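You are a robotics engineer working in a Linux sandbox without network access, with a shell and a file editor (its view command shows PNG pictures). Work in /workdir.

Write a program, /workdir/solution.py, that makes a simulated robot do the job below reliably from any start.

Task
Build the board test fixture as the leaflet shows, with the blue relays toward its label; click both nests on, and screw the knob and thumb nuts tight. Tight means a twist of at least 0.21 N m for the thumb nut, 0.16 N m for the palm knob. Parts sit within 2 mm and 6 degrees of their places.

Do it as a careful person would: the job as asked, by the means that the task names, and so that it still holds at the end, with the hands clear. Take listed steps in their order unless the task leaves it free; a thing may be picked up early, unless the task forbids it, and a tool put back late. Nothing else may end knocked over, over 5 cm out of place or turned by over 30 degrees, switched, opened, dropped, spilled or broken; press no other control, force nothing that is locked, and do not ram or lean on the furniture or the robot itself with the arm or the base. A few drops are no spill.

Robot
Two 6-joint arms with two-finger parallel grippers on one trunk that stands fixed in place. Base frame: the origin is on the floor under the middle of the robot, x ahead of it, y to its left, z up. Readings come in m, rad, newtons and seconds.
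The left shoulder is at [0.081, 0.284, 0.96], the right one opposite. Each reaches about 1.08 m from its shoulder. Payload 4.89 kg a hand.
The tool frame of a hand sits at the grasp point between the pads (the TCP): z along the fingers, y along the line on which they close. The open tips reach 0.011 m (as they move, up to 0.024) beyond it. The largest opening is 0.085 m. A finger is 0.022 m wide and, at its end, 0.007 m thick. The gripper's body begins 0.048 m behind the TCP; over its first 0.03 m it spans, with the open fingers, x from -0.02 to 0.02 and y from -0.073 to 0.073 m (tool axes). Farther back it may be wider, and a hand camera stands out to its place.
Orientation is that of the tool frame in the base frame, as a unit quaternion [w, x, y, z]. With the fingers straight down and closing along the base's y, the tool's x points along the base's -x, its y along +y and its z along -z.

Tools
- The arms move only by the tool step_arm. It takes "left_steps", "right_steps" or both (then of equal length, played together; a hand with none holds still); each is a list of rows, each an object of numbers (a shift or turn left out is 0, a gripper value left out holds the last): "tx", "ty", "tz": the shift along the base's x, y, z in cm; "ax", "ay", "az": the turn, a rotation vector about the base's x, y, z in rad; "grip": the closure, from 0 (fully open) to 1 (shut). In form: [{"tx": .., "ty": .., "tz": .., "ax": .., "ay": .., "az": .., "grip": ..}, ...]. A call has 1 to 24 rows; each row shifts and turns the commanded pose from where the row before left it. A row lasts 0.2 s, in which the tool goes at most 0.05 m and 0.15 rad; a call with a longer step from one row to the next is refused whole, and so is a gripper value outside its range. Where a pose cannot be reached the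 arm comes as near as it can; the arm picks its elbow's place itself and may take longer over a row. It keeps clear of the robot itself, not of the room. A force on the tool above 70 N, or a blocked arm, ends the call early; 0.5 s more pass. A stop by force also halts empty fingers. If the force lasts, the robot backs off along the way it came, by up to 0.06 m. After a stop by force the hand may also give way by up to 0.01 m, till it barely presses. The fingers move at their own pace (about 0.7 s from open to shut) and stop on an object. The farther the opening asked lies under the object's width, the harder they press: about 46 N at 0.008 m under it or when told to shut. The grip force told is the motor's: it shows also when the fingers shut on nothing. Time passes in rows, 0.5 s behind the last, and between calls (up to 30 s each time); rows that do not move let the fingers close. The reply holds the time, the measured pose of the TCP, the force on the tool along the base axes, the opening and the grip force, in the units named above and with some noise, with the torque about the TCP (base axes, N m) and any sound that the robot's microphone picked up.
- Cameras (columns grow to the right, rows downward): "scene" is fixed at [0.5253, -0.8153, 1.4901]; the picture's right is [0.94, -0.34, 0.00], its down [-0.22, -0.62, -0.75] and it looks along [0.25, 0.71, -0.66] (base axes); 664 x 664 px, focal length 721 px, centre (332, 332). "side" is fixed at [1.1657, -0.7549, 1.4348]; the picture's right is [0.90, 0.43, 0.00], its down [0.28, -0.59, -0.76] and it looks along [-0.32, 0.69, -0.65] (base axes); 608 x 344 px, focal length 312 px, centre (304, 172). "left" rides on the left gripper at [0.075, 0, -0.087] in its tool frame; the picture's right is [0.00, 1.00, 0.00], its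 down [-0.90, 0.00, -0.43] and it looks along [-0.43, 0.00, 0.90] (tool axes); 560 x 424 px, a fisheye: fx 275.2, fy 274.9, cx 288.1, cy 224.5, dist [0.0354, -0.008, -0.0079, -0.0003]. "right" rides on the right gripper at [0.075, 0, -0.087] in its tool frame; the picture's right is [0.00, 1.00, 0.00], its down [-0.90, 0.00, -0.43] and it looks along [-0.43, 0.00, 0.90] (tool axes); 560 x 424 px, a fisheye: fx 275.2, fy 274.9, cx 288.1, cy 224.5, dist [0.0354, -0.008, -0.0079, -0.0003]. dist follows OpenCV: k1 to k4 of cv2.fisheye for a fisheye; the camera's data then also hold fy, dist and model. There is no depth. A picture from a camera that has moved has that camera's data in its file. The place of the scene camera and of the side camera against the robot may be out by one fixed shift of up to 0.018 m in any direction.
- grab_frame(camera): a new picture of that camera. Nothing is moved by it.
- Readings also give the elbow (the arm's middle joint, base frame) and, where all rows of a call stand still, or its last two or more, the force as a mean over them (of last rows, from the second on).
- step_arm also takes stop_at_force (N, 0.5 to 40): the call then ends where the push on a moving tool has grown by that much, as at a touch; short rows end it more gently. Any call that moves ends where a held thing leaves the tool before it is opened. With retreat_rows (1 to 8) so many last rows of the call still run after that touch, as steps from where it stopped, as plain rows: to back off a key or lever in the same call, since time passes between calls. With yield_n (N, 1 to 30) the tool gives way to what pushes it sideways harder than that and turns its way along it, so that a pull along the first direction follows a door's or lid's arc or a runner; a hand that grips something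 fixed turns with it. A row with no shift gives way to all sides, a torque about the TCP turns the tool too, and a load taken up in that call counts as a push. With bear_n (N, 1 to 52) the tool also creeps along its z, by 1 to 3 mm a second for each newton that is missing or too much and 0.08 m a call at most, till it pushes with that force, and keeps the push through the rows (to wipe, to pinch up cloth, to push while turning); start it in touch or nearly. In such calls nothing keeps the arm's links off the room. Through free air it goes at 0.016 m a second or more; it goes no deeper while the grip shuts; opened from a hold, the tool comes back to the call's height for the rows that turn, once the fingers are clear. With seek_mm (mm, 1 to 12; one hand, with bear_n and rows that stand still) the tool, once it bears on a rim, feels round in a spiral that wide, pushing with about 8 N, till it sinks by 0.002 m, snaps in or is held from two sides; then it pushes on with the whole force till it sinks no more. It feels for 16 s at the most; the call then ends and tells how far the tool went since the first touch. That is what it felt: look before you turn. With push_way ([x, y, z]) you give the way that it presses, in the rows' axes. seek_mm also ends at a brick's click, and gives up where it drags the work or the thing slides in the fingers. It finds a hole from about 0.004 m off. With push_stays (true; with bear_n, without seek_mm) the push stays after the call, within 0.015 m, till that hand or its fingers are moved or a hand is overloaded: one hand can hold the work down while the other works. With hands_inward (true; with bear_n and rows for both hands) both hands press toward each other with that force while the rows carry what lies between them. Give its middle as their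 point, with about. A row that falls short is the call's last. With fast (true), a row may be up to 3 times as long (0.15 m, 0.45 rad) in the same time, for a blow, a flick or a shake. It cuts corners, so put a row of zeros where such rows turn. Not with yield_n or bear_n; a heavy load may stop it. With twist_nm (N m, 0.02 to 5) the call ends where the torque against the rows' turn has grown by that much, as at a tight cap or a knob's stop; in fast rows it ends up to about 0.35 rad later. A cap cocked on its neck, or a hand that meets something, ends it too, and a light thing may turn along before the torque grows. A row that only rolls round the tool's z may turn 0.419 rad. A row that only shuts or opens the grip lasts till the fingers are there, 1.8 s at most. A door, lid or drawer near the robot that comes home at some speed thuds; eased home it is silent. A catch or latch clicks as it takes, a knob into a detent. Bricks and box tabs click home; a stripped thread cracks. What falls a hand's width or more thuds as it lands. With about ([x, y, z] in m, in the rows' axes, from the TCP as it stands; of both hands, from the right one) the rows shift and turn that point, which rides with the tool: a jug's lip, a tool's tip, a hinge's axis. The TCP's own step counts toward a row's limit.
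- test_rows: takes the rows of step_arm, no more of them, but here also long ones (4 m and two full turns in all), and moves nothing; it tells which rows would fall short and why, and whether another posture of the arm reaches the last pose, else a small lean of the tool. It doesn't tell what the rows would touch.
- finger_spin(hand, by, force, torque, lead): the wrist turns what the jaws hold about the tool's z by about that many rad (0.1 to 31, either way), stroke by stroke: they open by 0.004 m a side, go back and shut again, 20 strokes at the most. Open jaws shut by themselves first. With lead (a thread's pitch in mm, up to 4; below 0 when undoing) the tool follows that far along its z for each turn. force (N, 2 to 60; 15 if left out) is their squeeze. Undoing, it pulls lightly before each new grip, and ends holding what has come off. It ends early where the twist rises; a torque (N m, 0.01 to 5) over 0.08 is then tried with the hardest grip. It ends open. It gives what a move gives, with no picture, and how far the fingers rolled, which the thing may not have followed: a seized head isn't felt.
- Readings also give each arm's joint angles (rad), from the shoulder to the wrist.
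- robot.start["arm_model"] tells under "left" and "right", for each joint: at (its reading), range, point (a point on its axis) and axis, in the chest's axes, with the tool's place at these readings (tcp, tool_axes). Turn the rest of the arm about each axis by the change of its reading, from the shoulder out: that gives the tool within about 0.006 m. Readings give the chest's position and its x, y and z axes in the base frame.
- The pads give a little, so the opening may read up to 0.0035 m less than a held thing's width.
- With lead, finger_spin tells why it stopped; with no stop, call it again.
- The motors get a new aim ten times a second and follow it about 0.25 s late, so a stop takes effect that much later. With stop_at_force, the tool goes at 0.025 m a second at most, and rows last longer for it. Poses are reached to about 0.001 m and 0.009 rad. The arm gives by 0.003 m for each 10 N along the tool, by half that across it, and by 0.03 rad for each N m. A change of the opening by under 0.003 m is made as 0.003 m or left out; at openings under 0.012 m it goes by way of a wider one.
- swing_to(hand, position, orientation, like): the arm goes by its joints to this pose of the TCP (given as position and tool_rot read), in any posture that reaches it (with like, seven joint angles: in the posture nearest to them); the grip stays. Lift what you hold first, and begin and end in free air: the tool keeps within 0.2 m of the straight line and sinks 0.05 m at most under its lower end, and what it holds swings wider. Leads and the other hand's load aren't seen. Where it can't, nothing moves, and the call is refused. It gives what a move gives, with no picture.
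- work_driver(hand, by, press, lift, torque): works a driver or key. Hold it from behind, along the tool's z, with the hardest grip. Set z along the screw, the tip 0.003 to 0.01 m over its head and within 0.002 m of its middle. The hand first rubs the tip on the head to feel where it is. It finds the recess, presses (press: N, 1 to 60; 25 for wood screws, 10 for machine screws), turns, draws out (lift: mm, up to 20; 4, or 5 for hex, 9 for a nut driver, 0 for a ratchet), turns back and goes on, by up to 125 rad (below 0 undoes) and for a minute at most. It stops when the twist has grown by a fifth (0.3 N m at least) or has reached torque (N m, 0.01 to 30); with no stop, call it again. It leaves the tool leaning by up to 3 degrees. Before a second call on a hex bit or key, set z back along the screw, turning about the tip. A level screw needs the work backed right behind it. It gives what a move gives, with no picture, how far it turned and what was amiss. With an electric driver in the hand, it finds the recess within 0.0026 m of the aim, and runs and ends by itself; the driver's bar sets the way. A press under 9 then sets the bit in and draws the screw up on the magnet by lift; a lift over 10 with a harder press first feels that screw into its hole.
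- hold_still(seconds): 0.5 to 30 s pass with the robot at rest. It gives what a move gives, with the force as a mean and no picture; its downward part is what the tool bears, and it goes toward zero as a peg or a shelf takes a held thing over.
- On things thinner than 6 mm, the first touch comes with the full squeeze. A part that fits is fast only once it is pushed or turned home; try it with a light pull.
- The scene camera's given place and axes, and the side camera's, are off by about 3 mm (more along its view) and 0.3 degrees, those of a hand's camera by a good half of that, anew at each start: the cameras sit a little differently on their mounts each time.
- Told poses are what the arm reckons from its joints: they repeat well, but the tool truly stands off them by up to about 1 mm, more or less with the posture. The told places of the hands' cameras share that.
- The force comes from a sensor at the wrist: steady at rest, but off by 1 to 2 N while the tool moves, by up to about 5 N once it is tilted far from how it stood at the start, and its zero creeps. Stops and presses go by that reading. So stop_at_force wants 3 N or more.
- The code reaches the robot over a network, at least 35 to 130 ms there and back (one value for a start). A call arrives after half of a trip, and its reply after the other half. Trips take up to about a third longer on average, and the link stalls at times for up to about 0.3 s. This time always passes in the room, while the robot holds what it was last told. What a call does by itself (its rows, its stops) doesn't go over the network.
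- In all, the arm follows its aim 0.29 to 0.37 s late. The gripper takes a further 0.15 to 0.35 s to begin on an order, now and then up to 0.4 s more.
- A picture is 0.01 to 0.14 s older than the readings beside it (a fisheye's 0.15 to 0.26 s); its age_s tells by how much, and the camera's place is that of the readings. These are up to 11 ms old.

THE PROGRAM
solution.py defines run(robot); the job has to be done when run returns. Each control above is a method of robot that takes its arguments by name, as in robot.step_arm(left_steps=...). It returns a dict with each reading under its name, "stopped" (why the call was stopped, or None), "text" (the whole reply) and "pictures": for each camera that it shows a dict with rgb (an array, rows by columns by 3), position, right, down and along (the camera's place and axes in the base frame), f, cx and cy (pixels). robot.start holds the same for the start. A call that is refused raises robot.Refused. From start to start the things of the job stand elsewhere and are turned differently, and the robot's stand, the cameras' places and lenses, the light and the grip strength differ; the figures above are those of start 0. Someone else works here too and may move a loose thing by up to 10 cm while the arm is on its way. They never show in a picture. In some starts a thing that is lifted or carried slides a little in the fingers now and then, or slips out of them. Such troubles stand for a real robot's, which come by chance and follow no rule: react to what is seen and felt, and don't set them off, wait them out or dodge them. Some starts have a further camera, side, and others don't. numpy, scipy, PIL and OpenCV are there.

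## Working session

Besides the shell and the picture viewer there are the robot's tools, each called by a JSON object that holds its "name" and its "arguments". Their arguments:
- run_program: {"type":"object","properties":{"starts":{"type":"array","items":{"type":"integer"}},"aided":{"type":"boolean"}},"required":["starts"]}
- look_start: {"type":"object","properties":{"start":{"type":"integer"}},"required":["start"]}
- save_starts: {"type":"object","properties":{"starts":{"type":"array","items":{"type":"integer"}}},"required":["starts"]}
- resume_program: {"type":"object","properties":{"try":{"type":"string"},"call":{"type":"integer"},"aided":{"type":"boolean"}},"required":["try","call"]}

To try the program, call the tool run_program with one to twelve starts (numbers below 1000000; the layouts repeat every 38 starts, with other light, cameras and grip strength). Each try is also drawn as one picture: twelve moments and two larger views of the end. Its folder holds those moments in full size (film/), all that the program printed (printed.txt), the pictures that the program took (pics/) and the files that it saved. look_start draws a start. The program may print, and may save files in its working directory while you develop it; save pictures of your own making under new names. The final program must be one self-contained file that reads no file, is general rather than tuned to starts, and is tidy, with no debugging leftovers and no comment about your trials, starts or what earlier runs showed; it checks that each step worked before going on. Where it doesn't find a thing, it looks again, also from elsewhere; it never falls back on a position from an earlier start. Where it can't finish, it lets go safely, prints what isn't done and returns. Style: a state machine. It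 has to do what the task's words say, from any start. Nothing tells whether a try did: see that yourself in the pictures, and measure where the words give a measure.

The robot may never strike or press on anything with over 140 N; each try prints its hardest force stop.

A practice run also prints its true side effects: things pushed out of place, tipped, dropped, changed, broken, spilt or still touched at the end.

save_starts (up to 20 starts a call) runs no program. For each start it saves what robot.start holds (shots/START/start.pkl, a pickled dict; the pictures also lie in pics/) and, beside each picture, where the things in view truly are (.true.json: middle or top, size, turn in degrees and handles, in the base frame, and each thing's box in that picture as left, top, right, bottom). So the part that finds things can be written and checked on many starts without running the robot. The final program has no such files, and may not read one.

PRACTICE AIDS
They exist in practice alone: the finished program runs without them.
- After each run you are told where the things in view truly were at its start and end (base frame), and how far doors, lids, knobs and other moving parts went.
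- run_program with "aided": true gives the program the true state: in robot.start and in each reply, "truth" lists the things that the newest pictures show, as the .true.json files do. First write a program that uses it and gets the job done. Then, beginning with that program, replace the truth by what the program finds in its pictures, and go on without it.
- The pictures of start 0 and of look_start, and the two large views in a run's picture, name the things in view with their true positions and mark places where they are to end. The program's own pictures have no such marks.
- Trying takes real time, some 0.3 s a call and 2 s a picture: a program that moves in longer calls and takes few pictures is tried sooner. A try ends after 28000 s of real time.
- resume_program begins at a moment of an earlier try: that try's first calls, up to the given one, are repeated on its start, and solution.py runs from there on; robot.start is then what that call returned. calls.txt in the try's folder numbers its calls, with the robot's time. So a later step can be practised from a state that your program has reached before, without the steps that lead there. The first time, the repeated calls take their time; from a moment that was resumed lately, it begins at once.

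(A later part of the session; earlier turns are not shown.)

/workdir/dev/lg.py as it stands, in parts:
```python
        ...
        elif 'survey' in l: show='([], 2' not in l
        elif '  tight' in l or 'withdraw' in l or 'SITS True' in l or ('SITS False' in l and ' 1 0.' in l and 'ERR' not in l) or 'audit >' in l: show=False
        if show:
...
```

```bash
cd /workdir && for s in 197 214 215 225 191; do d=runs/035_start$s; echo == $d; grep "  turn" $d/log.txt | grep -v PROBE | cut -c1-150; done; cat dev/tq.py; python3 dev/lg.py 35 | grep -v "  turn"
```

```text
== runs/035_start197
[547]   turn screw knob L0 n540 0 1 2 3 3 [20]1 [20]3 [20]1 [20]0 [20]1 [20]0 [20]7 [20!]-29 27 24 52 <-29 40
[601]   turn screw nut L0 n441 [441]1 [360]1 [279]4 [198]3 [117]4 [36]4
[670]   turn screw nut L0 n474 [474]0 [393]2 [312]2 [231]1 [150]4 [69]1
[715]   turn level nut L0 n65 [20!]-8 5 6 6 7 7 12 9 10 12 [20!]-26 14 20 [-8]-10 [-8]-9 [-8]-6 [-8]-2 [-8]-4
[762]   turn tighten nut L0 n102 [20]2 [20]4 [20]5 [20]5 [20]0 [20!]-13 8 13 19 18 12 -4 18 10 28 24 27 37
[814]   turn tighten nut L0 n51 30 33 39 29 1 14 10 1 31 35 38 42 45 <-23 37 24 43 57
[832]   turn tighten nut L0 n-2 56 <-12 <4 <7 <-26 59
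== runs/035_start214
[526]   turn screw knob L0 n543 2 [20]3 [20]3 [20]3 [20]2 [20]3 [20]1 [20!]-20 20 26 30 31 49 <-30 30 39 30 58
[578]   turn screw nut L0 n389 [389]1 [308]2 [227]3 [146]3 [65]-3
[634]   turn screw nut L0 n523 [523]2 [442]4 [361]3 [280]2 [199]1 [118]3 [37]4
[666]   turn level nut L0 n1 [20!]-15 10 9 11 11 10 10 11 13 14 [20!]-26 17 19 22 [-8]-11 [-8]-8 [-8]-7 [-8]-4
[729]   turn tighten nut L0 n197 12 14 14 14 16 16 17 11 [20!]-16 19 22 21 25 21 27 27 29 33
[756]   turn tighten nut L0 n18 8 10 12 13 [20!]-22 9 28 27 37 36 43 41 32 50 <-18 <-32 33 49
[777]   turn tighten nut L0 n9 8 -9 14 32 38 43 43 39 54 <-11 <-21 33 47
== runs/035_start215
[508]   turn screw knob L0 n541 [20]0 [20]1 [20]1 [20]2 [20]3 [20]5 [20]-1 [20]1 [20]1 [20!]-19 24 29 31 51 <-29 32 37 61
[557]   turn screw nut L0 n375 [375]2 [294]3 [213]4 [132]2 [51]3
[638]   turn screw nut L5 n478 [478]2 [439]5 [400]2 [361]-1 [322]3 [283]1 [244]4 [205]2 [166]5 [127]1 [88]3 [49]1 [10]2
[676]   turn level nut L5 n49 [20!]-12 17 13 15 15 17 16 10 17 16 [20!]-17 18 18 20 [-8]2 [-8]-3 [-8]-2 [-8]0
[738]   turn tighten nut L0 n194 12 14 15 15 14 16 16 19 16 [20!]-17 22 22 17 27 26 32 31 33
[764]   turn tighten nut L5 n20 5 -1 -1 5 7 9 [20!]-21 21 15 25 38 33 40 42 42 71 <-22 46
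[791]   turn tighten nut L0 n13 41 41 40 29 8 17 11 4 -15 -13 24 37 48 <-18 <-26 35 50
== runs/035_start225
[495]   turn screw knob L0 n541 [106]1 [27]1 2 4 4 5 4 3 [20]2 [20!]-20 23 27 30 38 57 <-29 29 51
[551]   turn screw nut L0 n486 [486]1 [407]2 [328]0 [249]4 [170]4 [91]3 [12]4
[661]   turn screw nut L10 n506 [479]1 [452]-1 [425]-2 [398]1 [371]-2 [344]0 [317]-3 [290]0 [263]-1 [236]0 [209]-3 [182]-3 [155]-1 [128]-3 [101]-5 [74
[711]   turn level nut L10 n18 10 9 5 12 10 [20!]-7 7 7 11 19 19 19 25 [-8]-9 [-8]-3 [-8]-1 [-8]2 [-8]-2
[749]   turn tighten nut L0 n62 4 2 1 1 3 2 [20]-1 [20]0 [20]-2 [20]2 [20!]-15 14 17 18 25 20 19 34
[804]   turn tighten nut L10 n50 23 31 31 27 32 34 34 33 42 41 37 54 <-20 <-20 <-21 27 29 61
[823]   turn tighten nut L0 n7 26 18 4 -6 -10 32 56 <-29 53
== runs/035_start191
[491]   turn screw knob L0 n540 3 1 4 4 6 [20]3 [20]2 [20]3 [20]3 [20]3 [20!]-21 24 29 29 52 <-27 38 52
[543]   turn screw nut L0 n462 [462]0 [381]1 [300]2 [219]1 [138]3 [57]-5
[597]   turn screw nut L0 n471 [471]2 [390]4 [309]3 [228]3 [147]4 [66]3
[624]   turn level nut L0 n49 0 1 1 3 1 4 [20]3 [20]0 [20]6 [20!]-12 15 19 20 21 [-8]-9 [-8]-2 [-8]-4 [-8]-1
[670]   turn tighten nut L0 n121 1 [20]4 [20]1 [20]-3 [20]-3 [20]3 [20]1 [20]7 [20!]-16 18 20 18 23 15 26 27 28 34
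[700]   turn tighten nut L0 n29 6 7 6 9 [20!]-24 20 20 31 28 30 37 35 44 44 45 <-31 37 62
[721]   turn tighten nut L0 n8 40 30 25 14 -4 -29 13 67 <-17 <-48 34 55
import sys;sys.path.insert(0,'/workdir/dev')
from rec import read
run,st=sys.argv[1].split(':');L=read(run,st)
for i in range(int(sys.argv[2]),min(len(L),int(sys.argv[3])+1)):
    n,k,r=L[i]
    if n=='grab_frame': print(f'\n[{i}]pic',end=' ');continue
    h=k.get('hand') or ('left' if 'left_steps' in k else 'right');S=k.get(h+'_steps',[{}])
    a=-sum(s.get('az',0) for s in S);t=r[h+'_wrist_torque'][2]
    if 'grip' in S[0] and len(S)==1: print(f"g{r[h+'_gripper_width']*1e3:.0f}({t:.2f},z{r[h+'_wrist_force'][2]:.0f})",end=' ')
    else: print(f"{a:.2f}{'!' if r['stopped'] else ''}:{t:.2f}".replace('0.03:',':').replace('0.04:',':').replace('0.','.')+(f"z{r[h+'_wrist_force'][2]:.0f}" if a>1 else ''),end=' ')
== 191 layout 1
[0] s/035_start191 ['probe']
[113] grasp pillar [645.2, 342.5, 747.6] up-0.01 s0.80 l c8.5 lean52/39 g6/6 err(0,0,2;91/90) 
[130]   SEEK 12 [-1.3, 0.5, -0.0, -0.5, -0.9, 0.1] None
[420] grasp palm knob [905.9, -446.5, 756.5] up1.00 s0.93 r c0.0 lean0/0 g6/6  
[497] grasp thumb nut [697.0, -399.0, 748.3] up1.00 s0.94 r c0.0 lean1/0 g6/6 err(0,0,1;1/0) 
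[550] grasp thumb nut [594.8, -321.9, 747.7] up1.00 s0.96 r c0.0 lean1/0 g6/6  
== 192 layout 2
[0] s/035_start192 ['probe']
[32] grasp relay board [547.6, -366.1, 752.7] up0.99 s0.84 r c0.5 lean7/1 g6/6 err(-0,1,-0;7/7) 
[138] grasp pillar [623.7, 279.0, 752.4] up0.42 s0.82 l c6.8 lean30/35 g6/6 err(-0,-0,1;65/65) 
[288] grasp sleeve [557.6, 388.7, 755.6] up1.00 s1.00 l c0.4 lean0/0 g6/6 err(1,-0,1;0/0) 
[292] grasp SETBACK the sleeve has moved 
[300] grasp sleeve [578.4, 85.6, 754.0] up1.00 s1.01 r c0.0 lean0/0 g6/6 err(0,1,-1;0/0) 
[325] choose sleeve [557.6, 388.7, 755.6] up1.00 s1.00  ERR(13,65,1;0/0) 
[426] grasp palm knob [942.3, -348.7, 755.1] up1.00 s0.98 r c0.0 lean0/0 g6/6  
[508] grasp thumb nut [536.4, -459.7, 747.6] up1.00 s0.96 r c0.0 lean0/0 g6/6  
[563] grasp thumb nut [650.9, -456.3, 746.7] up1.00 s0.99 r c0.0 lean1/0 g6/6 err(-0,1,-0;1/0) 
== 194 layout 4
[0] s/035_start194 ['probe']
[188] grasp probe block [900.8, 385.2, 749.2] up1.00 s0.83 l c1.4 lean0/0 g6/6 err(1,0,0;0/0) 
[199]   hold [-1.2, -0.0, 2.8, -0.1, -1.1, -0.0] 0.84 err(0,-1,-0;1/0)
[214] grasp probe block [742.2, 36.1, 747.9] up1.00 s0.92 r c0.8 lean0/0 g6/6 err(-1,0,-1;0/0) 
[224]   hold [-0.5, -0.0, 3.6, -0.0, 1.3, 0.0] 0.82 err(-0,1,-2;1/0)
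[239] grasp nest [992.9, 365.6, 745.5] up1.00 s0.93 l c5.4 lean4/0 g6/6  
[368] grasp presser pin [961.0, -64.3, 755.8] up1.00 s0.63 r c2.9 lean16/16 g6/6 err(-1,1,-0;0/0) 
[392] choose presser pin [891.8, -366.5, 756.0] up1.00 s0.51  ERR(50,-360,-67;0/0) 
[410] search > choose  [([676.0, 248.8, 755.7], 0.71)]
[444] grasp palm knob [814.6, -435.8, 754.9] up1.00 s0.97 r c0.0 lean0/0 g6/6  
[519] grasp thumb nut [875.6, -540.4, 746.1] up1.00 s0.98 r c0.0 lean0/0 g6/6  
[570] grasp thumb nut [737.9, -421.3, 746.3] up1.00 s0.96 r c0.9 lean10/10 g6/6 err(-0,-0,-1;0/0) 
== 195 layout 5
[0] s/035_start195 ['probe']
[410] grasp palm knob [939.3, -430.2, 753.7] up1.00 s0.97 r c0.0 lean1/1 g6/6  
[491] grasp thumb nut [622.7, -478.9, 746.8] up1.00 s0.94 r c0.0 lean0/0 g6/6 err(-0,0,-0;0/0) 
[543] grasp thumb nut [916.9, -201.0, 746.0] up1.00 s0.92 r c0.0 lean0/0 g6/6  
== 197 layout 7
[0] s/035_start197 ['probe']
[28] survey > choose ([('board', 0.61)], 20, [854.3, -54.1]) 
[32] grasp relay board [648.9, -136.4, 757.8] up0.96 s0.67 r c1.0 lean17/5 g6/6 err(-1,-0,-1;16/17) 
[169] grasp probe plate [855.6, -312.2, 763.4] up1.00 s0.75 r c0.2 lean0/0 g6/6 err(-0,-0,-1;0/0) 
[176] grasp SETBACK the probe plate slipped out  4 (right hand): the held thing left the tool
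[183] follow > choose  [([854.9, -312.2, 763.2], 0.73)]
[241] grasp probe block [711.1, 280.0, 748.7] up1.00 s0.89 l c1.9 lean0/0 g6/6 err(0,0,-0;0/0) 
[251]   hold [-0.9, -0.0, 4.5, -0.0, 0.9, 0.1] 0.75 err(-0,-1,-2;1/0)
[253] carry SETBACK the probe block slipped out  2 (left hand): the held thing left the tool
[262] follow > choose  []
[266] grasp probe block [829.7, -67.8, 797.3] up0.90 s0.91 r c2.2 lean24/2 g6/6 err(-0,0,-1;26/26) 
[283]   SEEK 12 [0.2, 0.0, -0.0, -0.0, 0.5, 0.1] None
[320] grasp nest [591.3, 240.1, 745.0] up1.00 s0.93 r c0.5 lean0/0 g6/6 err(-1,0,-0;1/0) 
[333]   hold [-0.1, -0.0, 4.7, 0.0, -0.2, -0.1] 0.83 err(-1,1,-1;0/0)
[476] grasp palm knob [803.6, -469.2, 755.7] up1.00 s0.94 r c0.0 lean0/0 g6/6  
[554] grasp thumb nut [979.2, -320.4, 745.8] up1.00 s0.95 r c0.8 lean5/6 g6/6  
[620] search > choose  [([631.9, -116.2, 746.5], 0.89)]
[625] grasp thumb nut [631.0, -116.2, 747.5] up1.00 s0.96 r c0.0 lean0/0 g6/6 err(-1,-0,0;0/0) 
== 206 layout 16
[0] s/035_start206 ['probe']
[139] grasp pillar [816.3, 220.9, 770.8] up0.99 s0.84 l c0.6 lean7/4 g6/6 err(0,-0,-0;8/8) 
[213] grasp probe block [769.1, -0.2, 749.0] up1.00 s0.90 l c0.8 lean0/0 g6/6 err(0,-0,-0;0/0) 
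[217] grasp SETBACK the probe block has moved 
[224] choose probe block [769.1, -0.2, 749.0] up1.00 s0.90  ERR(-43,68,-0;0/0) 
[230] follow > choose  [([811.6, -68.5, 748.0], 0.86)]
[234] grasp probe block [811.7, -68.0, 748.5] up1.00 s0.92 r c0.8 lean0/0 g6/6 err(-0,-0,-0;0/0) 
[250]   SEEK 12 [-1.2, 2.3, -0.6, -0.9, -0.5, 0.1] None
[434] grasp palm knob [599.2, -477.5, 754.9] up1.00 s0.98 r c0.0 lean0/0 g6/6  
[450]   SEEK 12 [-1.0, 0.8, 5.2, -0.4, -0.7, -2.0] None
[518] grasp thumb nut [786.4, -523.0, 747.5] up1.00 s0.94 r c0.0 lean0/0 g6/6 err(0,-0,1;0/0) 
[573] grasp thumb nut [855.5, -500.6, 747.1] up1.00 s0.96 r c0.0 lean0/0 g6/6  
== 210 layout 20
[0] s/035_start210 ['probe']
[27] survey > choose ([('board', 0.61), ('pin', 0.61)], 20, [709.0, -499.0]) 
[31] grasp relay board [419.3, -457.3, 760.4] up0.96 s0.64 r c0.9 lean13/6 g6/6 err(0,-0,0;16/16) 
[263] grasp nest [759.5, -121.9, 745.9] up1.00 s0.92 r c0.5 lean0/1 g6/6 err(0,0,1;1/0) 
[273]   hold [-0.3, -0.0, 3.4, 0.0, -0.1, -0.1] 0.86 err(1,1,0;0/1)
[412] grasp palm knob [367.6, -743.5, 755.9] up1.00 s0.95 r c0.0 lean0/0 g6/6  
[492] grasp thumb nut [282.0, -651.9, 747.0] up1.00 s0.94 r c0.2 lean5/5 g6/6  
[540] grasp thumb nut [406.0, -475.1, 746.8] up1.00 s0.93 r c0.0 lean1/0 g6/6 err(0,-0,-0;1/0) 
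== 211 layout 21
[0] s/035_start211 ['probe']
[28] survey > choose ([('pin', 0.57), ('pin', 0.62)], 22, [781.3, -425.7]) 
[164] grasp probe plate [589.4, -597.3, 763.6] up1.00 s0.74 r c0.1 lean0/0 g6/6 err(0,-0,-0;0/0) 
[178]   hold [0.0, 0.0, 3.2, 0.0, 0.6, -0.0] 0.94 err(0,0,0;1/1)
[211] grasp probe block [783.3, -155.8, 748.7] up1.00 s0.97 r c0.8 lean0/0 g6/6 err(0,0,-0;0/0) 
[227]   SEEK 12 [0.3, -0.4, -0.9, 0.3, 0.2, -0.3] None
[236] grasp nest [857.7, -344.6, 745.9] up1.00 s0.94 r c0.4 lean0/1 g6/6 err(-0,-1,1;1/0) 
[242] grasp SETBACK the fingers missed the nest 
[249] grasp nest [925.8, 70.8, 746.6] up1.00 s0.91 l c4.4 lean4/0 g6/6  
[276] choose nest [857.7, -344.6, 745.9] up1.00 s0.94   
[280] grasp nest [799.8, -263.6, 746.0] up1.00 s0.90 r c1.7 lean0/0 g2/6 err(-0,0,1;1/0) 
[285] grasp SETBACK the right hand was held up  5 (right hand): the force on the tool changed by as much as was asked; the 
[291] grasp nest [799.6, -263.6, 746.3] up1.00 s0.88 r c1.0 lean0/0 g4/6 err(-0,0,1;0/0) 
[296] grasp SETBACK the right hand was held up  6 (right hand): the force on the tool changed by as much as was asked; the 
[302] drag nest [799.9, -263.7, 746.2] up1.00 s0.89  err(-0,0,1;1/0) 
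[308] drag > choose  
[390] grasp press plate [534.2, -526.0, 769.7] up1.00 s0.96 r c0.1 lean0/0 g6/6 err(0,-0,1;0/0) 
[400]   hold [-0.1, -0.1, 2.9, -0.0, -0.3, -0.1] 0.91 err(1,-0,1;0/0)
[463] grasp palm knob [689.5, -630.7, 756.3] up1.00 s0.96 r c0.0 lean0/0 g6/6  
[532] grasp thumb nut [651.4, -422.1, 748.4] up1.00 s0.95 r c0.0 lean0/0 g6/6  
[590] grasp thumb nut [376.3, -582.7, 748.1] up1.00 s0.96 r c0.0 lean0/0 g6/6 err(0,0,1;0/0) 
[606]   SEEK 12 [0.2, 0.4, 7.2, -0.1, -0.8, 0.0] None
...
== 213 layout 23
[0] s/035_start213 ['probe']
[28] survey > choose ([('pillar', 0.63)], 21, [782.3, -425.1]) 
[189] grasp probe block [985.0, 36.8, 747.1] up1.00 s0.95 l c5.4 lean22/22 g6/6 err(2,-0,-2;1/0) 
[205]   SEEK 12 [0.5, -0.9, -0.0, -0.0, 0.2, -0.3] None
[338] grasp press plate [551.8, -584.4, 770.1] up1.00 s0.74 r c0.2 lean0/0 g6/6 err(-0,1,1;0/0) 
[348]   hold [-0.0, -0.1, 5.0, -0.0, 0.2, 0.0] 0.86 err(-0,1,1;1/0)
[386] grasp presser pin [989.7, -13.8, 756.6] up1.00 s0.89 r c5.1 lean30/30 g6/6 err(-1,1,1;0/0) 
[413] grasp palm knob [705.1, -419.9, 756.8] up1.00 s0.96 r c0.0 lean0/0 g6/6  
[489] grasp thumb nut [377.3, -635.0, 747.8] up1.00 s0.93 r c0.0 lean0/0 g6/6  
[542] grasp thumb nut [430.1, -433.9, 748.4] up1.00 s0.95 r c0.0 lean0/0 g6/6 err(-1,0,1;0/0) 
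== 214 layout 24
[0] s/035_start214 ['probe']
[134] grasp pillar [744.4, 354.2, 747.1] up-0.01 s0.76 l c8.1 lean52/37 g6/6 err(-1,-1,1;91/90) 
[151]   SEEK 12 [0.9, 0.2, -0.7, 0.1, -0.1, -0.1] None
[235] grasp nest [686.7, 353.5, 746.1] up1.00 s0.89 l c0.4 lean0/0 g6/6  
[242] grasp SETBACK the nest slipped out  6 (left hand): the held thing left the tool
[248] follow > choose  [([686.3, 353.6, 746.4], 0.85)]
[279] grasp nest [686.6, 353.6, 745.8] up1.00 s0.90 l c0.4 lean0/0 g6/6  
[283] grasp SETBACK the nest has moved 
[289] choose nest [686.6, 353.6, 745.8] up1.00 s0.90   
[451] grasp palm knob [726.1, -312.9, 756.6] up1.00 s0.96 r c0.0 lean0/0 g6/6  
[533] grasp thumb nut [754.7, -38.5, 747.6] up1.00 s0.82 l c0.0 lean0/0 g6/6  
[549]   SEEK 12 [1.1, 0.1, 6.2, -0.1, 0.2, -0.1] None
[585] grasp thumb nut [930.2, -351.2, 749.4] up1.00 s0.96 r c0.0 lean0/0 g6/6 err(-1,-0,2;0/0) 
== 215 layout 25
[0] s/035_start215 ['probe']
[170] grasp probe plate [981.6, -335.8, 764.3] up1.00 s0.69 r c4.3 lean6/5 g6/6 err(-0,-1,0;0/0) 
[180]   hold [0.2, -0.2, 0.3, 0.2, -0.1, -0.2] 0.84 ERR(-1,-0,0;1/5)
[219] grasp probe block [966.1, -129.0, 747.8] up1.00 s0.88 r c8.1 lean8/0 g6/6 err(1,-1,-1;0/0) 
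[229]   hold [-0.0, -0.3, 0.6, -0.1, 1.0, 0.5] 0.71 ERR(0,1,-0;1/9)
[232]   hold [0.0, 0.0, 0.4, -0.1, 0.0, 0.4] 0.67 ERR(0,2,-1;0/8)
[235]   SEEK 12 [1.6, 1.8, 2.2, -0.7, -0.1, -0.9] None
[397] grasp presser pin [987.0, 11.7, 755.8] up1.00 s0.60 r c5.3 lean30/30 g6/6 err(-1,-0,-0;0/0) 
[423] grasp palm knob [1049.1, -455.8, 756.2] up1.00 s0.88 r c3.1 lean22/22 g6/6  
[434]   hold [-1.2, -0.1, 2.8, -0.1, 0.7, 0.1] 0.9 
[514] grasp thumb nut [685.6, -454.3, 747.3] up1.00 s0.92 r c0.0 lean0/0 g6/6  
[530]   SEEK 12 [1.1, 0.5, 6.0, 0.0, 0.1, -0.0] None
[563] grasp thumb nut [923.4, -523.0, 748.2] up1.00 s0.88 r c1.0 lean10/10 g6/6 err(-1,0,1;0/0) 
== 225 layout 35
[0] s/035_start225 ['probe']
[33] grasp relay board [644.8, -169.8, 751.9] up0.99 s0.79 l c0.6 lean6/0 g6/6 err(-0,0,-0;6/6) 
[138] grasp pillar [689.7, 213.0, 746.1] up0.01 s0.84 l c9.3 lean52/39 g6/6 err(1,-0,0;89/90) 
[362] grasp presser pin [757.9, 412.7, 756.6] up1.00 s0.88 l c0.3 lean0/0 g6/6 err(-0,-0,1;0/0) 
[391] choose presser pin [844.6, -261.1, 755.9] up1.00 s0.59  ERR(10,-287,-67;0/0) 
[424] grasp palm knob [605.6, -349.9, 757.0] up1.00 s0.96 r c0.9 lean10/10 g6/6  
[440]   SEEK 12 [-0.8, -0.6, 7.6, 0.3, -0.3, -0.2] None
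[502] grasp thumb nut [679.6, -460.1, 748.3] up1.00 s0.98 r c0.0 lean1/0 g6/6  
[557] grasp thumb nut [782.9, -475.5, 748.0] up1.00 s0.99 r c3.9 lean22/22 g6/6 err(-0,-0,1;0/0) 
```

```bash
cd /workdir && sed -i "s/elif '  tight' in l or/elif '  turn' in l or/" dev/lg.py; python3 dev/tq.py 35:197 893 931; echo; python3 dev/tq.py 35:214 839 877; echo; python3 dev/tq.py 35:215 853 888; echo; python3 dev/tq.py 35:225 878 909; echo; for d in runs/035_*; do mv $d/pics $d/keep 2>/dev/null; done; du -sh runs; df -h /workdir | tail -1
```

```text
g36(-0.01,z1) -2.84:.00 -3.51:-.02 -.44:.00 
[897]pic .00:-.03 3.36:-.02z1 2.31:.00z1 g27(-0.07,z1) -.07:-.25 -.07:-.20 -.07:-.27 -.07:-.31 -.07:-.32 -.07:-.32 -.07:-.27 -.07:-.22 -.07:-.25 .07:-.06 .07:-.01 .07:.19 .07:.22 .07:.26 .07:.31 .07:.25 .07:.28 .07:.27 g36(0.00,z1) -3.36:-.02 -2.31:-.01 g27(-0.10,z1) .06:-.16 .07:.13 .07:.28 .07:.32 .07:.35 .07:.55 g36(-0.02,z1) -.00:-.01 
g36(-0.04,z-0) -.00:-.04 -3.47:-.04 -1.88:-.03 
[843]pic -.00:-.02 3.36:-.03z-1 2.31:-.04z-0 g28(-0.12,z-0) -.07:-.35 -.08:-.31 -.07:-.39 -.07:-.27 -.07:-.30 -.07:-.24 -.07:-.23 -.07:-.22 -.07:-.19 .07:.04 .07:.07 .08:-.03 .07:.06 .07:.11 .07:.28 .07:.30 .07:.30 .07:.35 g37(-0.04,z-0) -3.37:-.03 -2.31:-.03 -.00:-.03 g27(-0.14,z-0) .06:-.10 .07:.18 .07:.39 .08:.19 .07:.47 g36(-0.04,z-1) -.00:-.04 
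g37(-0.02,z0) -1.52:.01 -.93:-.06 
[856]pic .00:-.02 2.73:.00z-0 g27(-0.04,z1) -.07:-.39 -.08:-.35 -.07:-.18 -.07:-.21 -.07:-.28 -.07:-.23 -.07:-.22 -.07:-.20 -.07:-.16 .07:.15 .08:.08 .07:.13 .07:.15 .07:.26 .07:.35 .07:.33 .07:.38 .07:.40 g36(-0.03,z-0) -2.74:-.03 g28(-0.04,z1) .06:.24 .07:.17 .07:.04 .07:.02 .07:.18 .07:.43 g36(-0.03,z1) .00:-.05 
g36(-0.02,z-1) -2.94:.04 
[880]pic -.00:.02 1.61:-.01z-1 g26(-0.13,z-0) -.07:-.27 -.07:-.25 -.07:-.16 -.07:-.21 -.07:-.21 -.07:-.19 -.07:-.29 -.07:-.15 -.07:-.23 .07:.17 .08:.21 .08:.26 .07:.19 .07:.15 .07:.35 .07:.34 .07:.24 .07:.31 g36(0.01,z-1) -1.61:.01 g26(0.01,z0) .07:.22 .07:.41 .07:.77 g36(0.00,z1) -.00:-.01 
4.0G	runs
/dev/vda        252G  5.8G   76G   8% /
```

```bash
cd /workdir && cat src/e_arms.py src/f_space.py src/g_plan.py
```

```text
# ---------------------------------------------------------------- arms

DOWN = frame(np.diag([-1.0, 1.0, -1.0]))
SIDE = {"left": 1, "right": -1}
OTHER = {"left": "right", "right": "left"}
ARM_AXIS = {hand: np.array([0.06, 0.42 * SIDE[hand], 0.96]) for hand in HANDS}
ARM_LENGTH, ARM_OFFSET, WRIST_LINK, TOOL_LINK = 0.816, 0.134, 0.1, 0.242
ROLL_LIMIT = 2.9


class Setback(Exception):
    """A step did not work as planned."""


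class Posture:
    """How an arm stands for one tool pose or a stack of them."""

    def __init__(self, hand, tools):
        pointing, back = tools[..., :3, 2], -tools[..., :3, 0]
        self.wrist = tools[..., :3, 3] - TOOL_LINK * pointing
        out = self.wrist - ARM_AXIS[hand]
        radius = np.maximum(np.hypot(out[..., 0], out[..., 1]), 0.14)
        self.azimuth = np.arctan2(out[..., 1], out[..., 0]) + SIDE[hand] * np.arcsin(ARM_OFFSET / radius)
        leftward = np.stack([-np.sin(self.azimuth), np.cos(self.azimuth), 0 * radius], -1)
        ahead = unit(np.cross(pointing, leftward))
        self.bend = self.wrist - WRIST_LINK * ahead
        self.forearm = self.bend + SIDE[hand] * ARM_OFFSET * leftward
        span = np.linalg.norm(self.forearm - ARM_AXIS[hand], axis=-1)
        self.slack = np.minimum(ARM_LENGTH - span, np.minimum(span - 0.14, radius - 0.27))
        self.roll = np.arctan2(-(np.cross(ahead, back) * pointing).sum(-1), (ahead * back).sum(-1))


def tool_pose(at, heading=0.0, lean=(0, 0, 0)):
    return shift(at) @ turn(lean) @ turn(Z * heading) @ DOWN


def tool_coordinates(hand, tool):
    """Position, heading as wound up in the wrist, and lean of a tool pose."""
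    upright = aligned(tool, Z, -Z)
    posture = Posture(hand, tool)
    wound = posture.azimuth + posture.roll
    heading = np.arctan2(-upright[1, 0], -upright[0, 0])
    heading = wound + (heading - wound + np.pi) % (2 * np.pi) - np.pi
    return np.r_[tool[:3, 3], heading, gap(upright, tool)[3:]]


def between(hand, start, goal, stride=0.045):
    """Poses from one to another in steps that fit a row and keep the wrist in its range."""
    a, b = tool_coordinates(hand, start), tool_coordinates(hand, goal)
    turning = np.hypot(b[3] - a[3], np.linalg.norm(b[4:] - a[4:])) + 0.4 * np.linalg.norm(b[4:] - a[4:])
    count = int(max(np.linalg.norm(b[:3] - a[:3]) / stride, turning / 0.148)) + 1
    return [tool_pose(c[:3], c[3], c[4:]) for c in np.linspace(a, b, count + 1)[1:]]


def within_reach(hand, tool):
    """Draws a pose in toward the shoulder until the arm reaches it."""
    for _ in range(4):
        lacking = 0.006 - Posture(hand, tool).slack
        inward = (ARM_AXIS[hand] - tool[:3, 3]) * (1, 1, 0)
        if lacking > 0:
            tool = shift(unit(inward) * lacking * np.sign(np.linalg.norm(inward) - 0.55)) @ tool
    return tool


class Arms:
    """The robot's controls in terms of tool poses."""

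    def __init__(self, robot):
        self.robot, self.reading, self.clicks = robot, robot.start, 0
        self.aim = {hand: self.tool(hand) for hand in HANDS}
        self.told_mounts, self.mount_errors, self.casts = ({hand: [] for hand in HANDS} for _ in range(3))

    def tool(self, hand):
        rot = Rotation.from_quat(np.roll(self.reading[hand + "_tool_rot"], -1)).as_matrix()
        return frame(rot, self.reading[hand + "_position"])

    def width(self, hand):
        return self.reading[hand + "_gripper_width"]

    def wrench(self, hand):
        return np.r_[self.reading[hand + "_wrist_force"], self.reading[hand + "_wrist_torque"]]

    def expect_at(self, hand, tool, tolerance=6 * MM):
        off = gap(tool, self.tool(hand))
        if np.linalg.norm(off[:3]) > tolerance or np.linalg.norm(off[3:]) > 3 * DEG:
            raise Setback(f"the {hand} hand was held up")

    def call(self, control, **arguments):
        """Runs a control and tells why it stopped early, if it did."""
        self.reading = getattr(self.robot, control)(**arguments)
        self.clicks += "snap" in str(self.reading.get("heard"))
        for hand in HANDS:
            off = gap(self.aim[hand], self.tool(hand))
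            strayed = np.linalg.norm(off[:3]) > 1.5 * MM or np.linalg.norm(off[3:]) > 1.5 * DEG
            self.aim[hand] = nudged(self.aim[hand], off if strayed else 0.5 * off)
        return self.reading["stopped"]

    def path(self, hand, goals, stride=0.045):
        corners = [self.aim[hand], *goals]
        return [pose for a, b in zip(corners, corners[1:]) for pose in between(hand, a, b, stride)]

    def play(self, paths, **options):
        """Moves the hands through lists of poses, a row for each."""
        pace = 3 if options.get("fast") else 1
        for first in range(0, max(map(len, paths.values())), 24):
            count = min(24, max(map(len, paths.values())) - first)
            steps = {hand + "_steps": [self._row(hand, path[min(first + k, len(path) - 1)], pace) for k in range(count)]
                     for hand, path in paths.items()}
            stopped = self.call("step_arm", **steps, **options)
            if stopped:
                return stopped
        return None

    def _row(self, hand, pose, pace):
        step = gap(self.aim[hand], pose)
        step /= max(1, np.linalg.norm(step[:3]) / pace / 0.0499, np.linalg.norm(step[3:]) / pace / 0.1499)
        self.aim[hand] = nudged(self.aim[hand], step)
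        return dict(zip(("tx", "ty", "tz", "ax", "ay", "az"), map(float, step * (100, 100, 100, 1, 1, 1))))

    def move(self, hand, *goals, stride=0.045, **options):
        path = self.path(hand, goals, stride)
        return self.play({hand: path + path[-1:] * 2}, **options)

    def bear(self, hand, force, **options):
        """Pushes straight down on the spot."""
        rows = {hand + "_steps": [{"tz": 0.0}] * 4}
        return self.call("step_arm", **rows, bear_n=force, push_way=[0, 0, -1], **options)

    def jaws(self, hand, width):
        return self.call("step_arm", **{hand + "_steps": [{"grip": float(np.clip(1 - width / OPEN, 0, 1))}]})

    def look(self, hand, load=()):
        """Takes a picture; the first ones also calibrate the camera by the finger pads and the bench."""
        picture = self.robot.grab_frame(camera=hand)["pictures"][hand]
        axes = np.column_stack([picture[name] for name in ("right", "down", "along")])
        told = frame(Rotation.from_matrix(axes).as_matrix(), picture["position"])
        self.told_mounts[hand].append(gap(MOUNT, inverse(self.tool(hand)) @ told))
        tool = told @ inverse(nudged(MOUNT, np.median(self.told_mounts[hand], axis=0)))
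        if self.width(hand) > OPEN - MM and len(self.casts[hand]) < 15:
            raw = View(hand, picture, tool, MOUNT, self.width(hand))
            pads = fit(*raw.riders[0], [raw], leeway((3, 3, 3), (0.01, 0.01, 0.01)), 6 * MM)
            self.mount_errors[hand].append((inverse(tool) @ pads)[:3, 3])
            self.casts[hand].append(raw.cast)
        return self.develop(hand, picture, tool, self.width(hand), load)

    def develop(self, hand, picture, tool, width, load=()):
        mount = shift(-np.median(self.mount_errors[hand], axis=0)) @ MOUNT
        return View(hand, picture, tool, mount, width, np.median(self.casts[hand], axis=0), load)


# ---------------------------------------------------------------- keeping clear

MAP_CORNER, MAP_SIZE = np.array([0.0, -1.2]), np.array([1440, 2040])
PARKED = {"left": tool_pose((0.36, 0.29, 1.12)), "right": tool_pose((0.33, -0.6, 1.12), -0.9)}
TRUNK_FRONT, TRUNK_HALF_WIDTH = 0.105, 0.48
ROOM_WALLS = np.array([[1, 0, 0, BENCH_HALVES[0]], [0, -1, 0, BENCH_HALVES[1]]])


class Space:
    """A map of heights over the bench, in cells of a millimetre, and the walls round it."""

    def __init__(self, world, *without):
        self.height, self.grown = np.full(MAP_SIZE, BENCH, np.float32), {}
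        self.walls, self.berth = [], world.berth
        bodies = world.bodies(*without)
        if world.top is not None:
            self.walls = ROOM_WALLS @ inverse(world.top)
            bodies += [(LEAFLET, world.leaflet @ shift((side * 6 * MM, -8 * MM, 0))) for side in (1, -1)]
        for shape, pose in bodies:
            for solid in shape.solids:
                self._add(solid, pose)

    def _add(self, solid, pose):
        cells = self._cells(apply(pose, solid.corners))
        spots = grid(*(np.arange(low, high + 1) for low, high in zip(cells.min(0), cells.max(0))))
        above = np.c_[MAP_CORNER + spots * MM, np.full(len(spots), 2)]
        top = 2 - solid.entry(apply(inverse(pose), above), -pose[2, :3])
        self.height[tuple(spots.T)] = np.maximum(self.height[tuple(spots.T)], top)

    @staticmethod
    def _cells(points):
        return np.clip(np.rint((points[..., :2] - MAP_CORNER) / MM).astype(int), 0, MAP_SIZE - 1)

    def under(self, points, margin):
        """The greatest height within so many mm of each point."""
        coarse = max(1, margin // 5)
        if margin not in self.grown:
            pooled = cv2.dilate(self.height, np.ones((coarse, coarse)), anchor=(0, 0))[::coarse, ::coarse]
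            disc = cv2.getStructuringElement(cv2.MORPH_ELLIPSE, (2 * (margin // coarse) + 1,) * 2)
            self.grown[margin] = cv2.dilate(pooled, disc)
        cells = self._cells(points) // coarse
        return self.grown[margin][cells[..., 0], cells[..., 1]]

    def lift(self, points, margin):
        """How far some points must rise to lie over everything within the margin."""
        return (self.under(points, margin) - points[..., 2]).max(-1)

    def strain(self, hand, tools):
        """How awkward tool poses are for an arm; infinite where it cannot or must not take them."""
        arm = Posture(hand, tools)
        housings = np.stack([arm.wrist, arm.bend, (arm.bend + arm.forearm) / 2, arm.forearm], -2)
        bulk = np.concatenate([housings, apply(tools, np.array([[0, 0, -0.15], [0.04, 0, -0.135]]))], -2)
        from_trunk = np.maximum(bulk[..., 0] - TRUNK_FRONT, np.abs(bulk[..., 1]) - TRUNK_HALF_WIDTH)
        room = np.min([from_trunk, *(bulk @ wall[:3] + wall[3] for wall in self.walls)], (0, -1)) - self.berth
        links = np.concatenate([bulk, 0.75 * housings + 0.25 * ARM_AXIS[hand]], -2)
        idle = np.min([np.linalg.norm((links - place)[..., :2], axis=-1).min(-1) - radius for place, radius in
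                       ((PARKED[OTHER[hand]][:3, 3], 0.18), (ARM_AXIS[OTHER[hand]], 0.33))], 0)
        lean = np.arccos(np.clip(-tools[..., 2, 2], -1, 1))
        allowed = ((arm.slack > 5 * MM) & (np.abs(arm.roll) < ROLL_LIMIT) & (room > 0.012) & (idle > 0)
                   & (lean < 56 * DEG) & (self.lift(bulk, 60) < -0.06))
        cost = ((lean / 0.5) ** 2 + 0.5 * lean + 0.04 * arm.roll ** 2 + np.maximum(-tools[..., 2, 0], 0)
                + ramp(arm.slack, 0.03, 0) + ramp(room, 0.06, 0) + ramp(np.abs(arm.roll), 2.6, ROLL_LIMIT))
        return np.where(allowed, cost, np.inf)

    def viewpoint(self, hands, target, offset, earlier):
        """A hand and a tool pose that see a target at an offset in the tool's axes, and unlike earlier views."""
        options = []
        for hand in hands:
            outward = np.arctan2(*(target - ARM_AXIS[hand])[1::-1])
            tools = np.array([tool_pose(target, outward + heading, turn(Z * (outward + way))[:3, 1] * -lean)
                              for lean, way, heading in grid((0, 12, 24, 36, 48), (0, 50, -50), (0, 40, -40)) * DEG])
            tools = tools @ shift(-np.asarray(offset))
            lift = np.maximum(self.lift(apply(tools, cloud(hand_shape(OPEN), 0.02)), 25) + 0.02, 0)
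            tools[:, 2, 3] += lift
            to_eye = unit((tools @ MOUNT)[:, :3, 3] - target)
            sight = target + to_eye[:, None] * np.arange(0.035, 0.15, 0.005)[:, None]
            cost = 0.4 * self.strain(hand, tools) + 12 * lift + (self.lift(sight, 5) > 0)
            for view in earlier:
                cost += 3 * ramp(np.linalg.norm(to_eye - unit(view.eye - target), axis=1), 0.3, 0.1)
            options += zip(cost + np.linalg.norm(target - ARM_AXIS[hand]), [hand] * len(tools), tools)
        cost, hand, tool = min(options, key=lambda option: option[0])
        return (hand, tool) if np.isfinite(cost) else None

    def route(self, hand, start, goal, outline):
        """Poses from over one pose to over another that keep an outline, in the tool's axes, well clear."""
        tools = np.array([start, *between(hand, start, goal, 0.04)])
        points = apply(tools, outline)
        lift = np.maximum(self.lift(points, 25) + 0.018, BENCH + 0.06 - points[..., 2].min(1))
        needed = np.pad(tools[:, 2, 3] + np.maximum(lift, 0), 1, "edge")
        beside = np.minimum(np.maximum(needed[2:], needed[:-2]), (tools[:, 2, 3] + lift).max())
        needed = np.maximum(needed[1:-1], beside)
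        tools[:, 2, 3] = np.minimum(np.maximum.accumulate(needed), np.maximum.accumulate(needed[::-1])[::-1])
        return [within_reach(hand, tool) for tool in tools]


# ---------------------------------------------------------------- planning a grasp

# From roomy to tight: the gap between each open pad and the part, the margin round the hand in mm, and the cost.
ROOM = ((6 * MM, 4, 0), (4 * MM, 2, 0.4), (2.5 * MM, 1, 1.2), (1.5 * MM, 0, 3))
TILTS = np.array([0, 5, -5, 10, -10, 16, -16, 22, -22, 30, -30, 38, -38, 45, -45, 52, -52]) * DEG
STROKE_STEP = 0.14


@dataclass(eq=False)
class Goal:
    """Where a part is to go: onto a seat (in the base's axes), or onto the bench to be gripped anew."""
    pose: np.ndarray
    seat: np.ndarray = None
    cost: float = 0


@dataclass(eq=False)
class Plan:
    """How to move a part; hold is its pose in the tool's axes and pick the tool's pose when it shuts."""
    hand: str
    grip: Grip
    hold: np.ndarray
    pick: np.ndarray
    cost: float
    opening: float = OPEN
    goal: Goal = None
    release: float = OPEN
    taken: bool = False


def holding(grip, pose, tilt, sign=1):
    """The tool's pose on a grip of a part, coming from above and tilted about the line of closing."""
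    closing = sign * pose[:3, :3] @ grip.axis
    down = unit(closing * closing[2] - Z)
    square = frame(np.column_stack([np.cross(closing, down), closing, down]), apply(pose, grip.middle))
    return square @ turn(Y * tilt) @ shift(Z * (9 * MM - tip_length(grip.width)))


@lru_cache(32)
def jaw_sweep(width, opening):
    """The points of the hand, shut on a width and open, with a little added under all but the pads."""
    points = np.vstack([cloud(hand_shape(width)), cloud(hand_shape(opening))])
    return points + 3 * MM * Z * (points[:, 2:] < -0.015)


def lift_needed(space, grip, tool, opening, margin):
    """How far a tool must rise to clear what is round it."""
    return max(0, space.lift(apply(tool, jaw_sweep(grip.width, opening)), margin) + 1.5 * MM)


def too_deep(grip, hold):
    """How far the finger tips reach below the depth that a grip allows."""
    tips = np.array([(8, 0, 0), (-8, 0, 0), (11, 0, -3.4), (-11, 0, -3.4)]) * MM + Z * tip_length(grip.width)
    return max(0, grip.middle[2] - grip.depth - apply(inverse(hold), tips)[:, 2].min())


def gripped_higher(plan, tool, lift):
    """The plan with the pads slid up on the part, as they stand at a tool pose."""
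    up = tool[2, :3] * (1, 0, 1)
    step = up * lift / (up @ up)
    return replace(plan, hold=shift(-step) @ plan.hold, pick=plan.pick @ shift(step))


def total_cost(plan):
    """A plan's cost and, until the part is taken, that of the share of its grip's faces that the pads miss."""
    x, _, z = (apply(plan.hold, plan.grip.face) - Z * tip_length(plan.grip.width)).T / MM
    cover = 1 if plan.taken else np.mean((z < -0.9) & (np.abs(x) < 10) & (np.abs(x) + 0.88 * z < 6.5))
    return plan.cost + 3 * (1 - cover) if cover > 0.33 else np.inf


def possible_picks(part, hand):
    kind, pose = part.kind, part.pose
    if kind.symmetry == ROUND:
        pose = pose @ turn(Z * np.arctan2(pose[2, 1], pose[2, 0]))
    signs = (1, -1) if kind.symmetry == 1 else (1,)
    cants = (0,) if kind.symmetry == ROUND else np.arange(-12, 13, 4) * DEG
    for end, spin, grip, sign in itertools.product(kind.ends(pose), kind.spins(), kind.grips, signs):
        if abs((end @ spin)[2, :3] @ grip.axis) < (0.45 if kind.symmetry == ROUND else 0.8):
            for tilt, cant in itertools.product(TILTS, cants):
                tool, tips = holding(grip, end @ spin, tilt, sign), Z * (tip_length(grip.width) - grip.depth)
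                yield Plan(hand, grip, inverse(tool) @ end @ spin, tool @ shift(tips) @ turn(X * cant) @ shift(-tips),
                           45 * abs(cant) + 40 * abs(grip.middle[0]) + 0.5 * (grip is not kind.grips[0]))


def cleared_pick(space, shape, plan):
    """The best opening and depth with which to take a part, provided that the rest of it is not in the way."""
    options, least = [], too_deep(plan.grip, plan.hold) * ((plan.pick @ plan.hold)[2, 2] > 0.8)
    for spare, margin, cost in ROOM:
        opening = plan.grip.width + 2 * spare
        lift = max(least, lift_needed(space, plan.grip, plan.pick, opening, margin))
        options.append(replace(gripped_higher(plan, plan.pick, lift), opening=opening, cost=plan.cost + cost))
    plan = min(options, key=total_cost)
    fingers = apply(inverse(plan.hold), cloud(hand_shape(plan.grip.width + 2 * MM)))
    fingers = fingers[np.linalg.norm(fingers - shape.middle, axis=1) < shape.radius]
    return replace(plan, cost=np.inf) if any(solid.contains(fingers).any() for solid in shape.solids) else plan


def place_lifts(space, plan, goal):
    tool = goal.pose @ inverse(plan.hold)
    return [lift_needed(space, plan.grip, tool, plan.grip.width + 2 * spare, margin) for spare, margin, _ in ROOM]


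def cleared_place(kind, plan, goal, lifts):
    """The best way to fit the hand in at a goal: by letting go early or, before the pick, by gripping higher."""
    options, drop = [], (15 * plan.taken if goal.seat is None else kind.drop + 1.5 * plan.taken) * MM
    for (spare, _, cost), lift in zip(ROOM, lifts):
        placed = replace(plan, goal=goal, release=plan.grip.width + 2 * spare)
        for early in {min(lift, drop), 0}:
            if not plan.taken or lift == early:
                higher = gripped_higher(placed, goal.pose @ inverse(plan.hold), lift - early)
                options.append(replace(higher, cost=plan.cost + cost + 400 * early))
    return min(options, key=total_cost, default=replace(plan, cost=np.inf))


def cheapest(space, kind, plans, goals):
    """The best pairing of one hand's picks with goals, or None; clearances are worked out only as needed."""
    def strain(tools, height):
        return np.maximum(space.strain(plans[0].hand, tools), space.strain(plans[0].hand, raised(tools, height)))

    if plans and not plans[0].taken:
        strains = strain(np.array([plan.pick for plan in plans]), 0.035)
        plans = [replace(plan, cost=plan.cost + cost) for plan, cost in zip(plans, strains) if cost < np.inf]
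    if not plans or not goals:
        return None
    places = np.array([goal.pose for goal in goals]) @ inverse(np.array([plan.hold for plan in plans]))[:, None]
    placing = 1.5 * strain(places, (kind.lead_in + 6) * MM) + [goal.cost for goal in goals]
    bounds = placing + [[plan.cost] for plan in plans]
    chosen, least, picks, lifts = None, 999, {}, {}
    for i, k in zip(*np.unravel_index(np.argsort(bounds, None), bounds.shape)):
        if bounds[i, k] > least - 0.1:
            break
        if i not in picks:
            plan = plans[i] if plans[i].taken else cleared_pick(space, kind.shape, plans[i])
            picks[i] = plan, total_cost(plan), (plan.hold.round(4) + 0).tobytes()
        plan, cost, hold = picks[i]
        if cost + placing[i, k] < least - 0.1:
            if (hold, k) not in lifts:
                lifts[hold, k] = place_lifts(space, plan, goals[k])
            plan = cleared_place(kind, replace(plan, cost=plan.cost + placing[i, k]), goals[k], lifts[hold, k])
            if total_cost(plan) >= least:
                continue
            if plan.taken or lift_needed(space, plan.grip, plan.pick, plan.opening, 0) < 0.7 * MM:
                chosen, least = plan, total_cost(plan)
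    return chosen


def seat_goals(world, kind):
    return [Goal(world.base.pose @ seat, seat) for seat in world.turned_seats(kind)]


def bench_goals(world, space, kind, near):
    """Poses on a free place within both hands' reach, by preference upright or with the top toward the robot."""
    spots = apply(world.top, grid(np.arange(-0.5, 0.5, 0.01), np.arange(kind.shape.radius - 0.27, 0.03, 0.01), [0]))
    crowding = sum(space.under(spots, round(kind.shape.radius / MM) + margin) > BENCH + MM for margin in (10, 35, 60))
    remoteness = np.max([np.linalg.norm(spots - ARM_AXIS[hand], axis=1) for hand in HANDS], 0)
    spot = spots[np.argmin(crowding ** 2 + 15 * np.maximum(remoteness, 0.78) + np.linalg.norm(spots - near, axis=1))]
    goals = []
    for tip in [0 * X, 180 * X, *(angle * axis for angle in (50, 88) for axis in (X, -X, Y, -Y))]:
        rest = turn(tip * DEG) @ shift(-kind.shape.middle)
        rest = raised(rest, -apply(rest, kind.shape.corners)[:, 2].min())
        cost = abs(tip.sum()) / 4 + 300 * apply(rest, cloud(kind.shape))[:, 2].mean()
        poses = [shift(spot) @ turn(Z * yaw * DEG) @ rest for yaw in range(0, 360, 30)]
        goals += [Goal(pose, cost=cost + 5 * max(pose[:2, 2] @ unit(spot[:2]), -0.5)) for pose in poses]
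    return goals


def plan_move(world, part, shunned, to_seat=True):
    """The best plan to take a part to a seat or to a free place; picks like the shunned ones come last."""
    space = Space(world, part)
    goals = seat_goals(world, part.kind) if to_seat else bench_goals(world, space, part.kind, part.middle)
    options = []
    for hand in HANDS:
        plans = list(possible_picks(part, hand))
        for plan, pick in itertools.product(plans, shunned):
            plan.cost += 2 * (np.abs((plan.pick - pick) * (1, 1, 1, 15)).max() < 0.3)
        options.append(cheapest(space, part.kind, plans, goals))
    return min(filter(None, options), key=total_cost, default=None)


def ways_out(world, part):
    """Level shifts that a part is free to make, each with the room that it would then have, the roomiest first."""
    points, others, ways = apply(part.pose, cloud(part.kind.shape)), world.bodies(part), []
    sunk = np.minimum(distance_to(others, points), 0) - 1.5 * MM
    space = Space(world, part)
    for heading in np.arange(0, 360, 20) * DEG:
        steps = np.arange(1, 11)[:, None] * 4 * MM * turn(Z * heading)[:3, 0]
        free = list(itertools.takewhile(lambda step: (distance_to(others, points + step) > sunk).all(), steps))
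        if len(free) > 1 and world.on_bench(part.middle + 2 * free[-1]):
            walls = np.array([space.under(part.middle + free[-1], margin) for margin in (10, 20, 30, 40, 55)])
            ways.append((0.1 * len(free) - np.sqrt(ramp(walls - points[:, 2].min(), 0, 0.06)).sum(), free[-1]))
    return ranked(ways)


def plan_drag(world, part, shunned):
    """A hand, a pose of its shut fingers on top of a part, and the shift by which to draw it into the open."""
    without, including, ways, options = Space(world, part), Space(world), ways_out(world, part)[:8], []
    outline = cloud(hand_shape(0), 3 * MM)
    outline = np.vstack([outline[outline[:, 2] > 0.012], cloud(hand_shape(0), 9 * MM)])
    leans = [0 * X, *(turn(Z * way)[:3, 0] * lean for lean, way in grid((15, 32, 50), range(0, 360, 45)) * DEG)]
    turns = np.array([tool_pose((0, 0, 0), heading * DEG, lean) for heading in range(0, 360, 30) for lean in leans])
    turns = turns @ shift(-Z * tip_length(0))
    for offset in grid(*[np.linspace(-1, 1, 5) * (0.3 * part.kind.shape.radius + 8 * MM)] * 2, [0]):
        tools = shift(part.middle + offset) @ turns
        points = apply(tools, outline)
        depths = including.under(points, 0) - points[..., 2]
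        touch, contact = depths.max(1), points[np.arange(len(tools)), depths.argmax(1)]
        room = touch - without.lift(points, 1)
        tools[:, 2, 3] += touch
        costs = (2 * np.linalg.norm((contact - part.middle)[:, :2], axis=1) / part.kind.shape.radius
                 + ramp(room, 0.01, 0) + 200 * (contact[:, 2] - points[..., 2].min(1))
                 + sum(np.abs((tools - tried) * (1, 1, 1, 15)).max((1, 2)) < 0.5 for tried in shunned))
        for hand in HANDS:
            cost = np.where(room > 2 * MM, costs + 0.3 * without.strain(hand, tools), np.inf)
            for k, (merit, way) in itertools.product(np.argsort(cost)[:min(6, np.isfinite(cost).sum())], ways):
                course = np.array([shift(way * share) for share in np.linspace(0.15, 1, 6)]) @ tools[k]
                if without.lift(apply(course, outline), 0).max() < -2 * MM:
                    options.append((merit - cost[k] - 0.1 * without.strain(hand, course[-1]), hand, tools[k], way))
    return best(option for option in options if np.isfinite(option[0]))[1:]


def plan_stroke(world, kind, seat):
    """A hand and the longest run of its tool poses that turn a seated knob or nut clockwise, leaning if it must."""
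    grip, seated, space, options = kind.grips[0], world.base.pose @ seat, Space(world), []
    clockwise = np.array([turn(-Z * angle) for angle in np.arange(0, 13, STROKE_STEP)])
    for hand, tilt in itertools.product(HANDS, TILTS[:11]):
        tool = holding(grip, seated, tilt)
        tool = raised(tool, too_deep(grip, inverse(tool) @ seated))
        tools = seated @ clockwise @ inverse(seated) @ tool
        free = (np.isfinite(space.strain(hand, tools) + space.strain(hand, raised(tools, 0.03)))
                & (space.lift(apply(tools, cloud(hand_shape(grip.width + 9 * MM))), 2) < -MM))
        run = max(np.split(np.arange(len(free)), np.flatnonzero(~free)), key=len)[1:]
        if len(run) > 4:
            options.append((len(run) / (1 + 6 * abs(tilt)) - space.strain(hand, tools[run]).mean(), hand, tools[run]))
    if not options:
        raise Setback(f"no way to turn the {kind.name}")
    return best(options)[1:]
```

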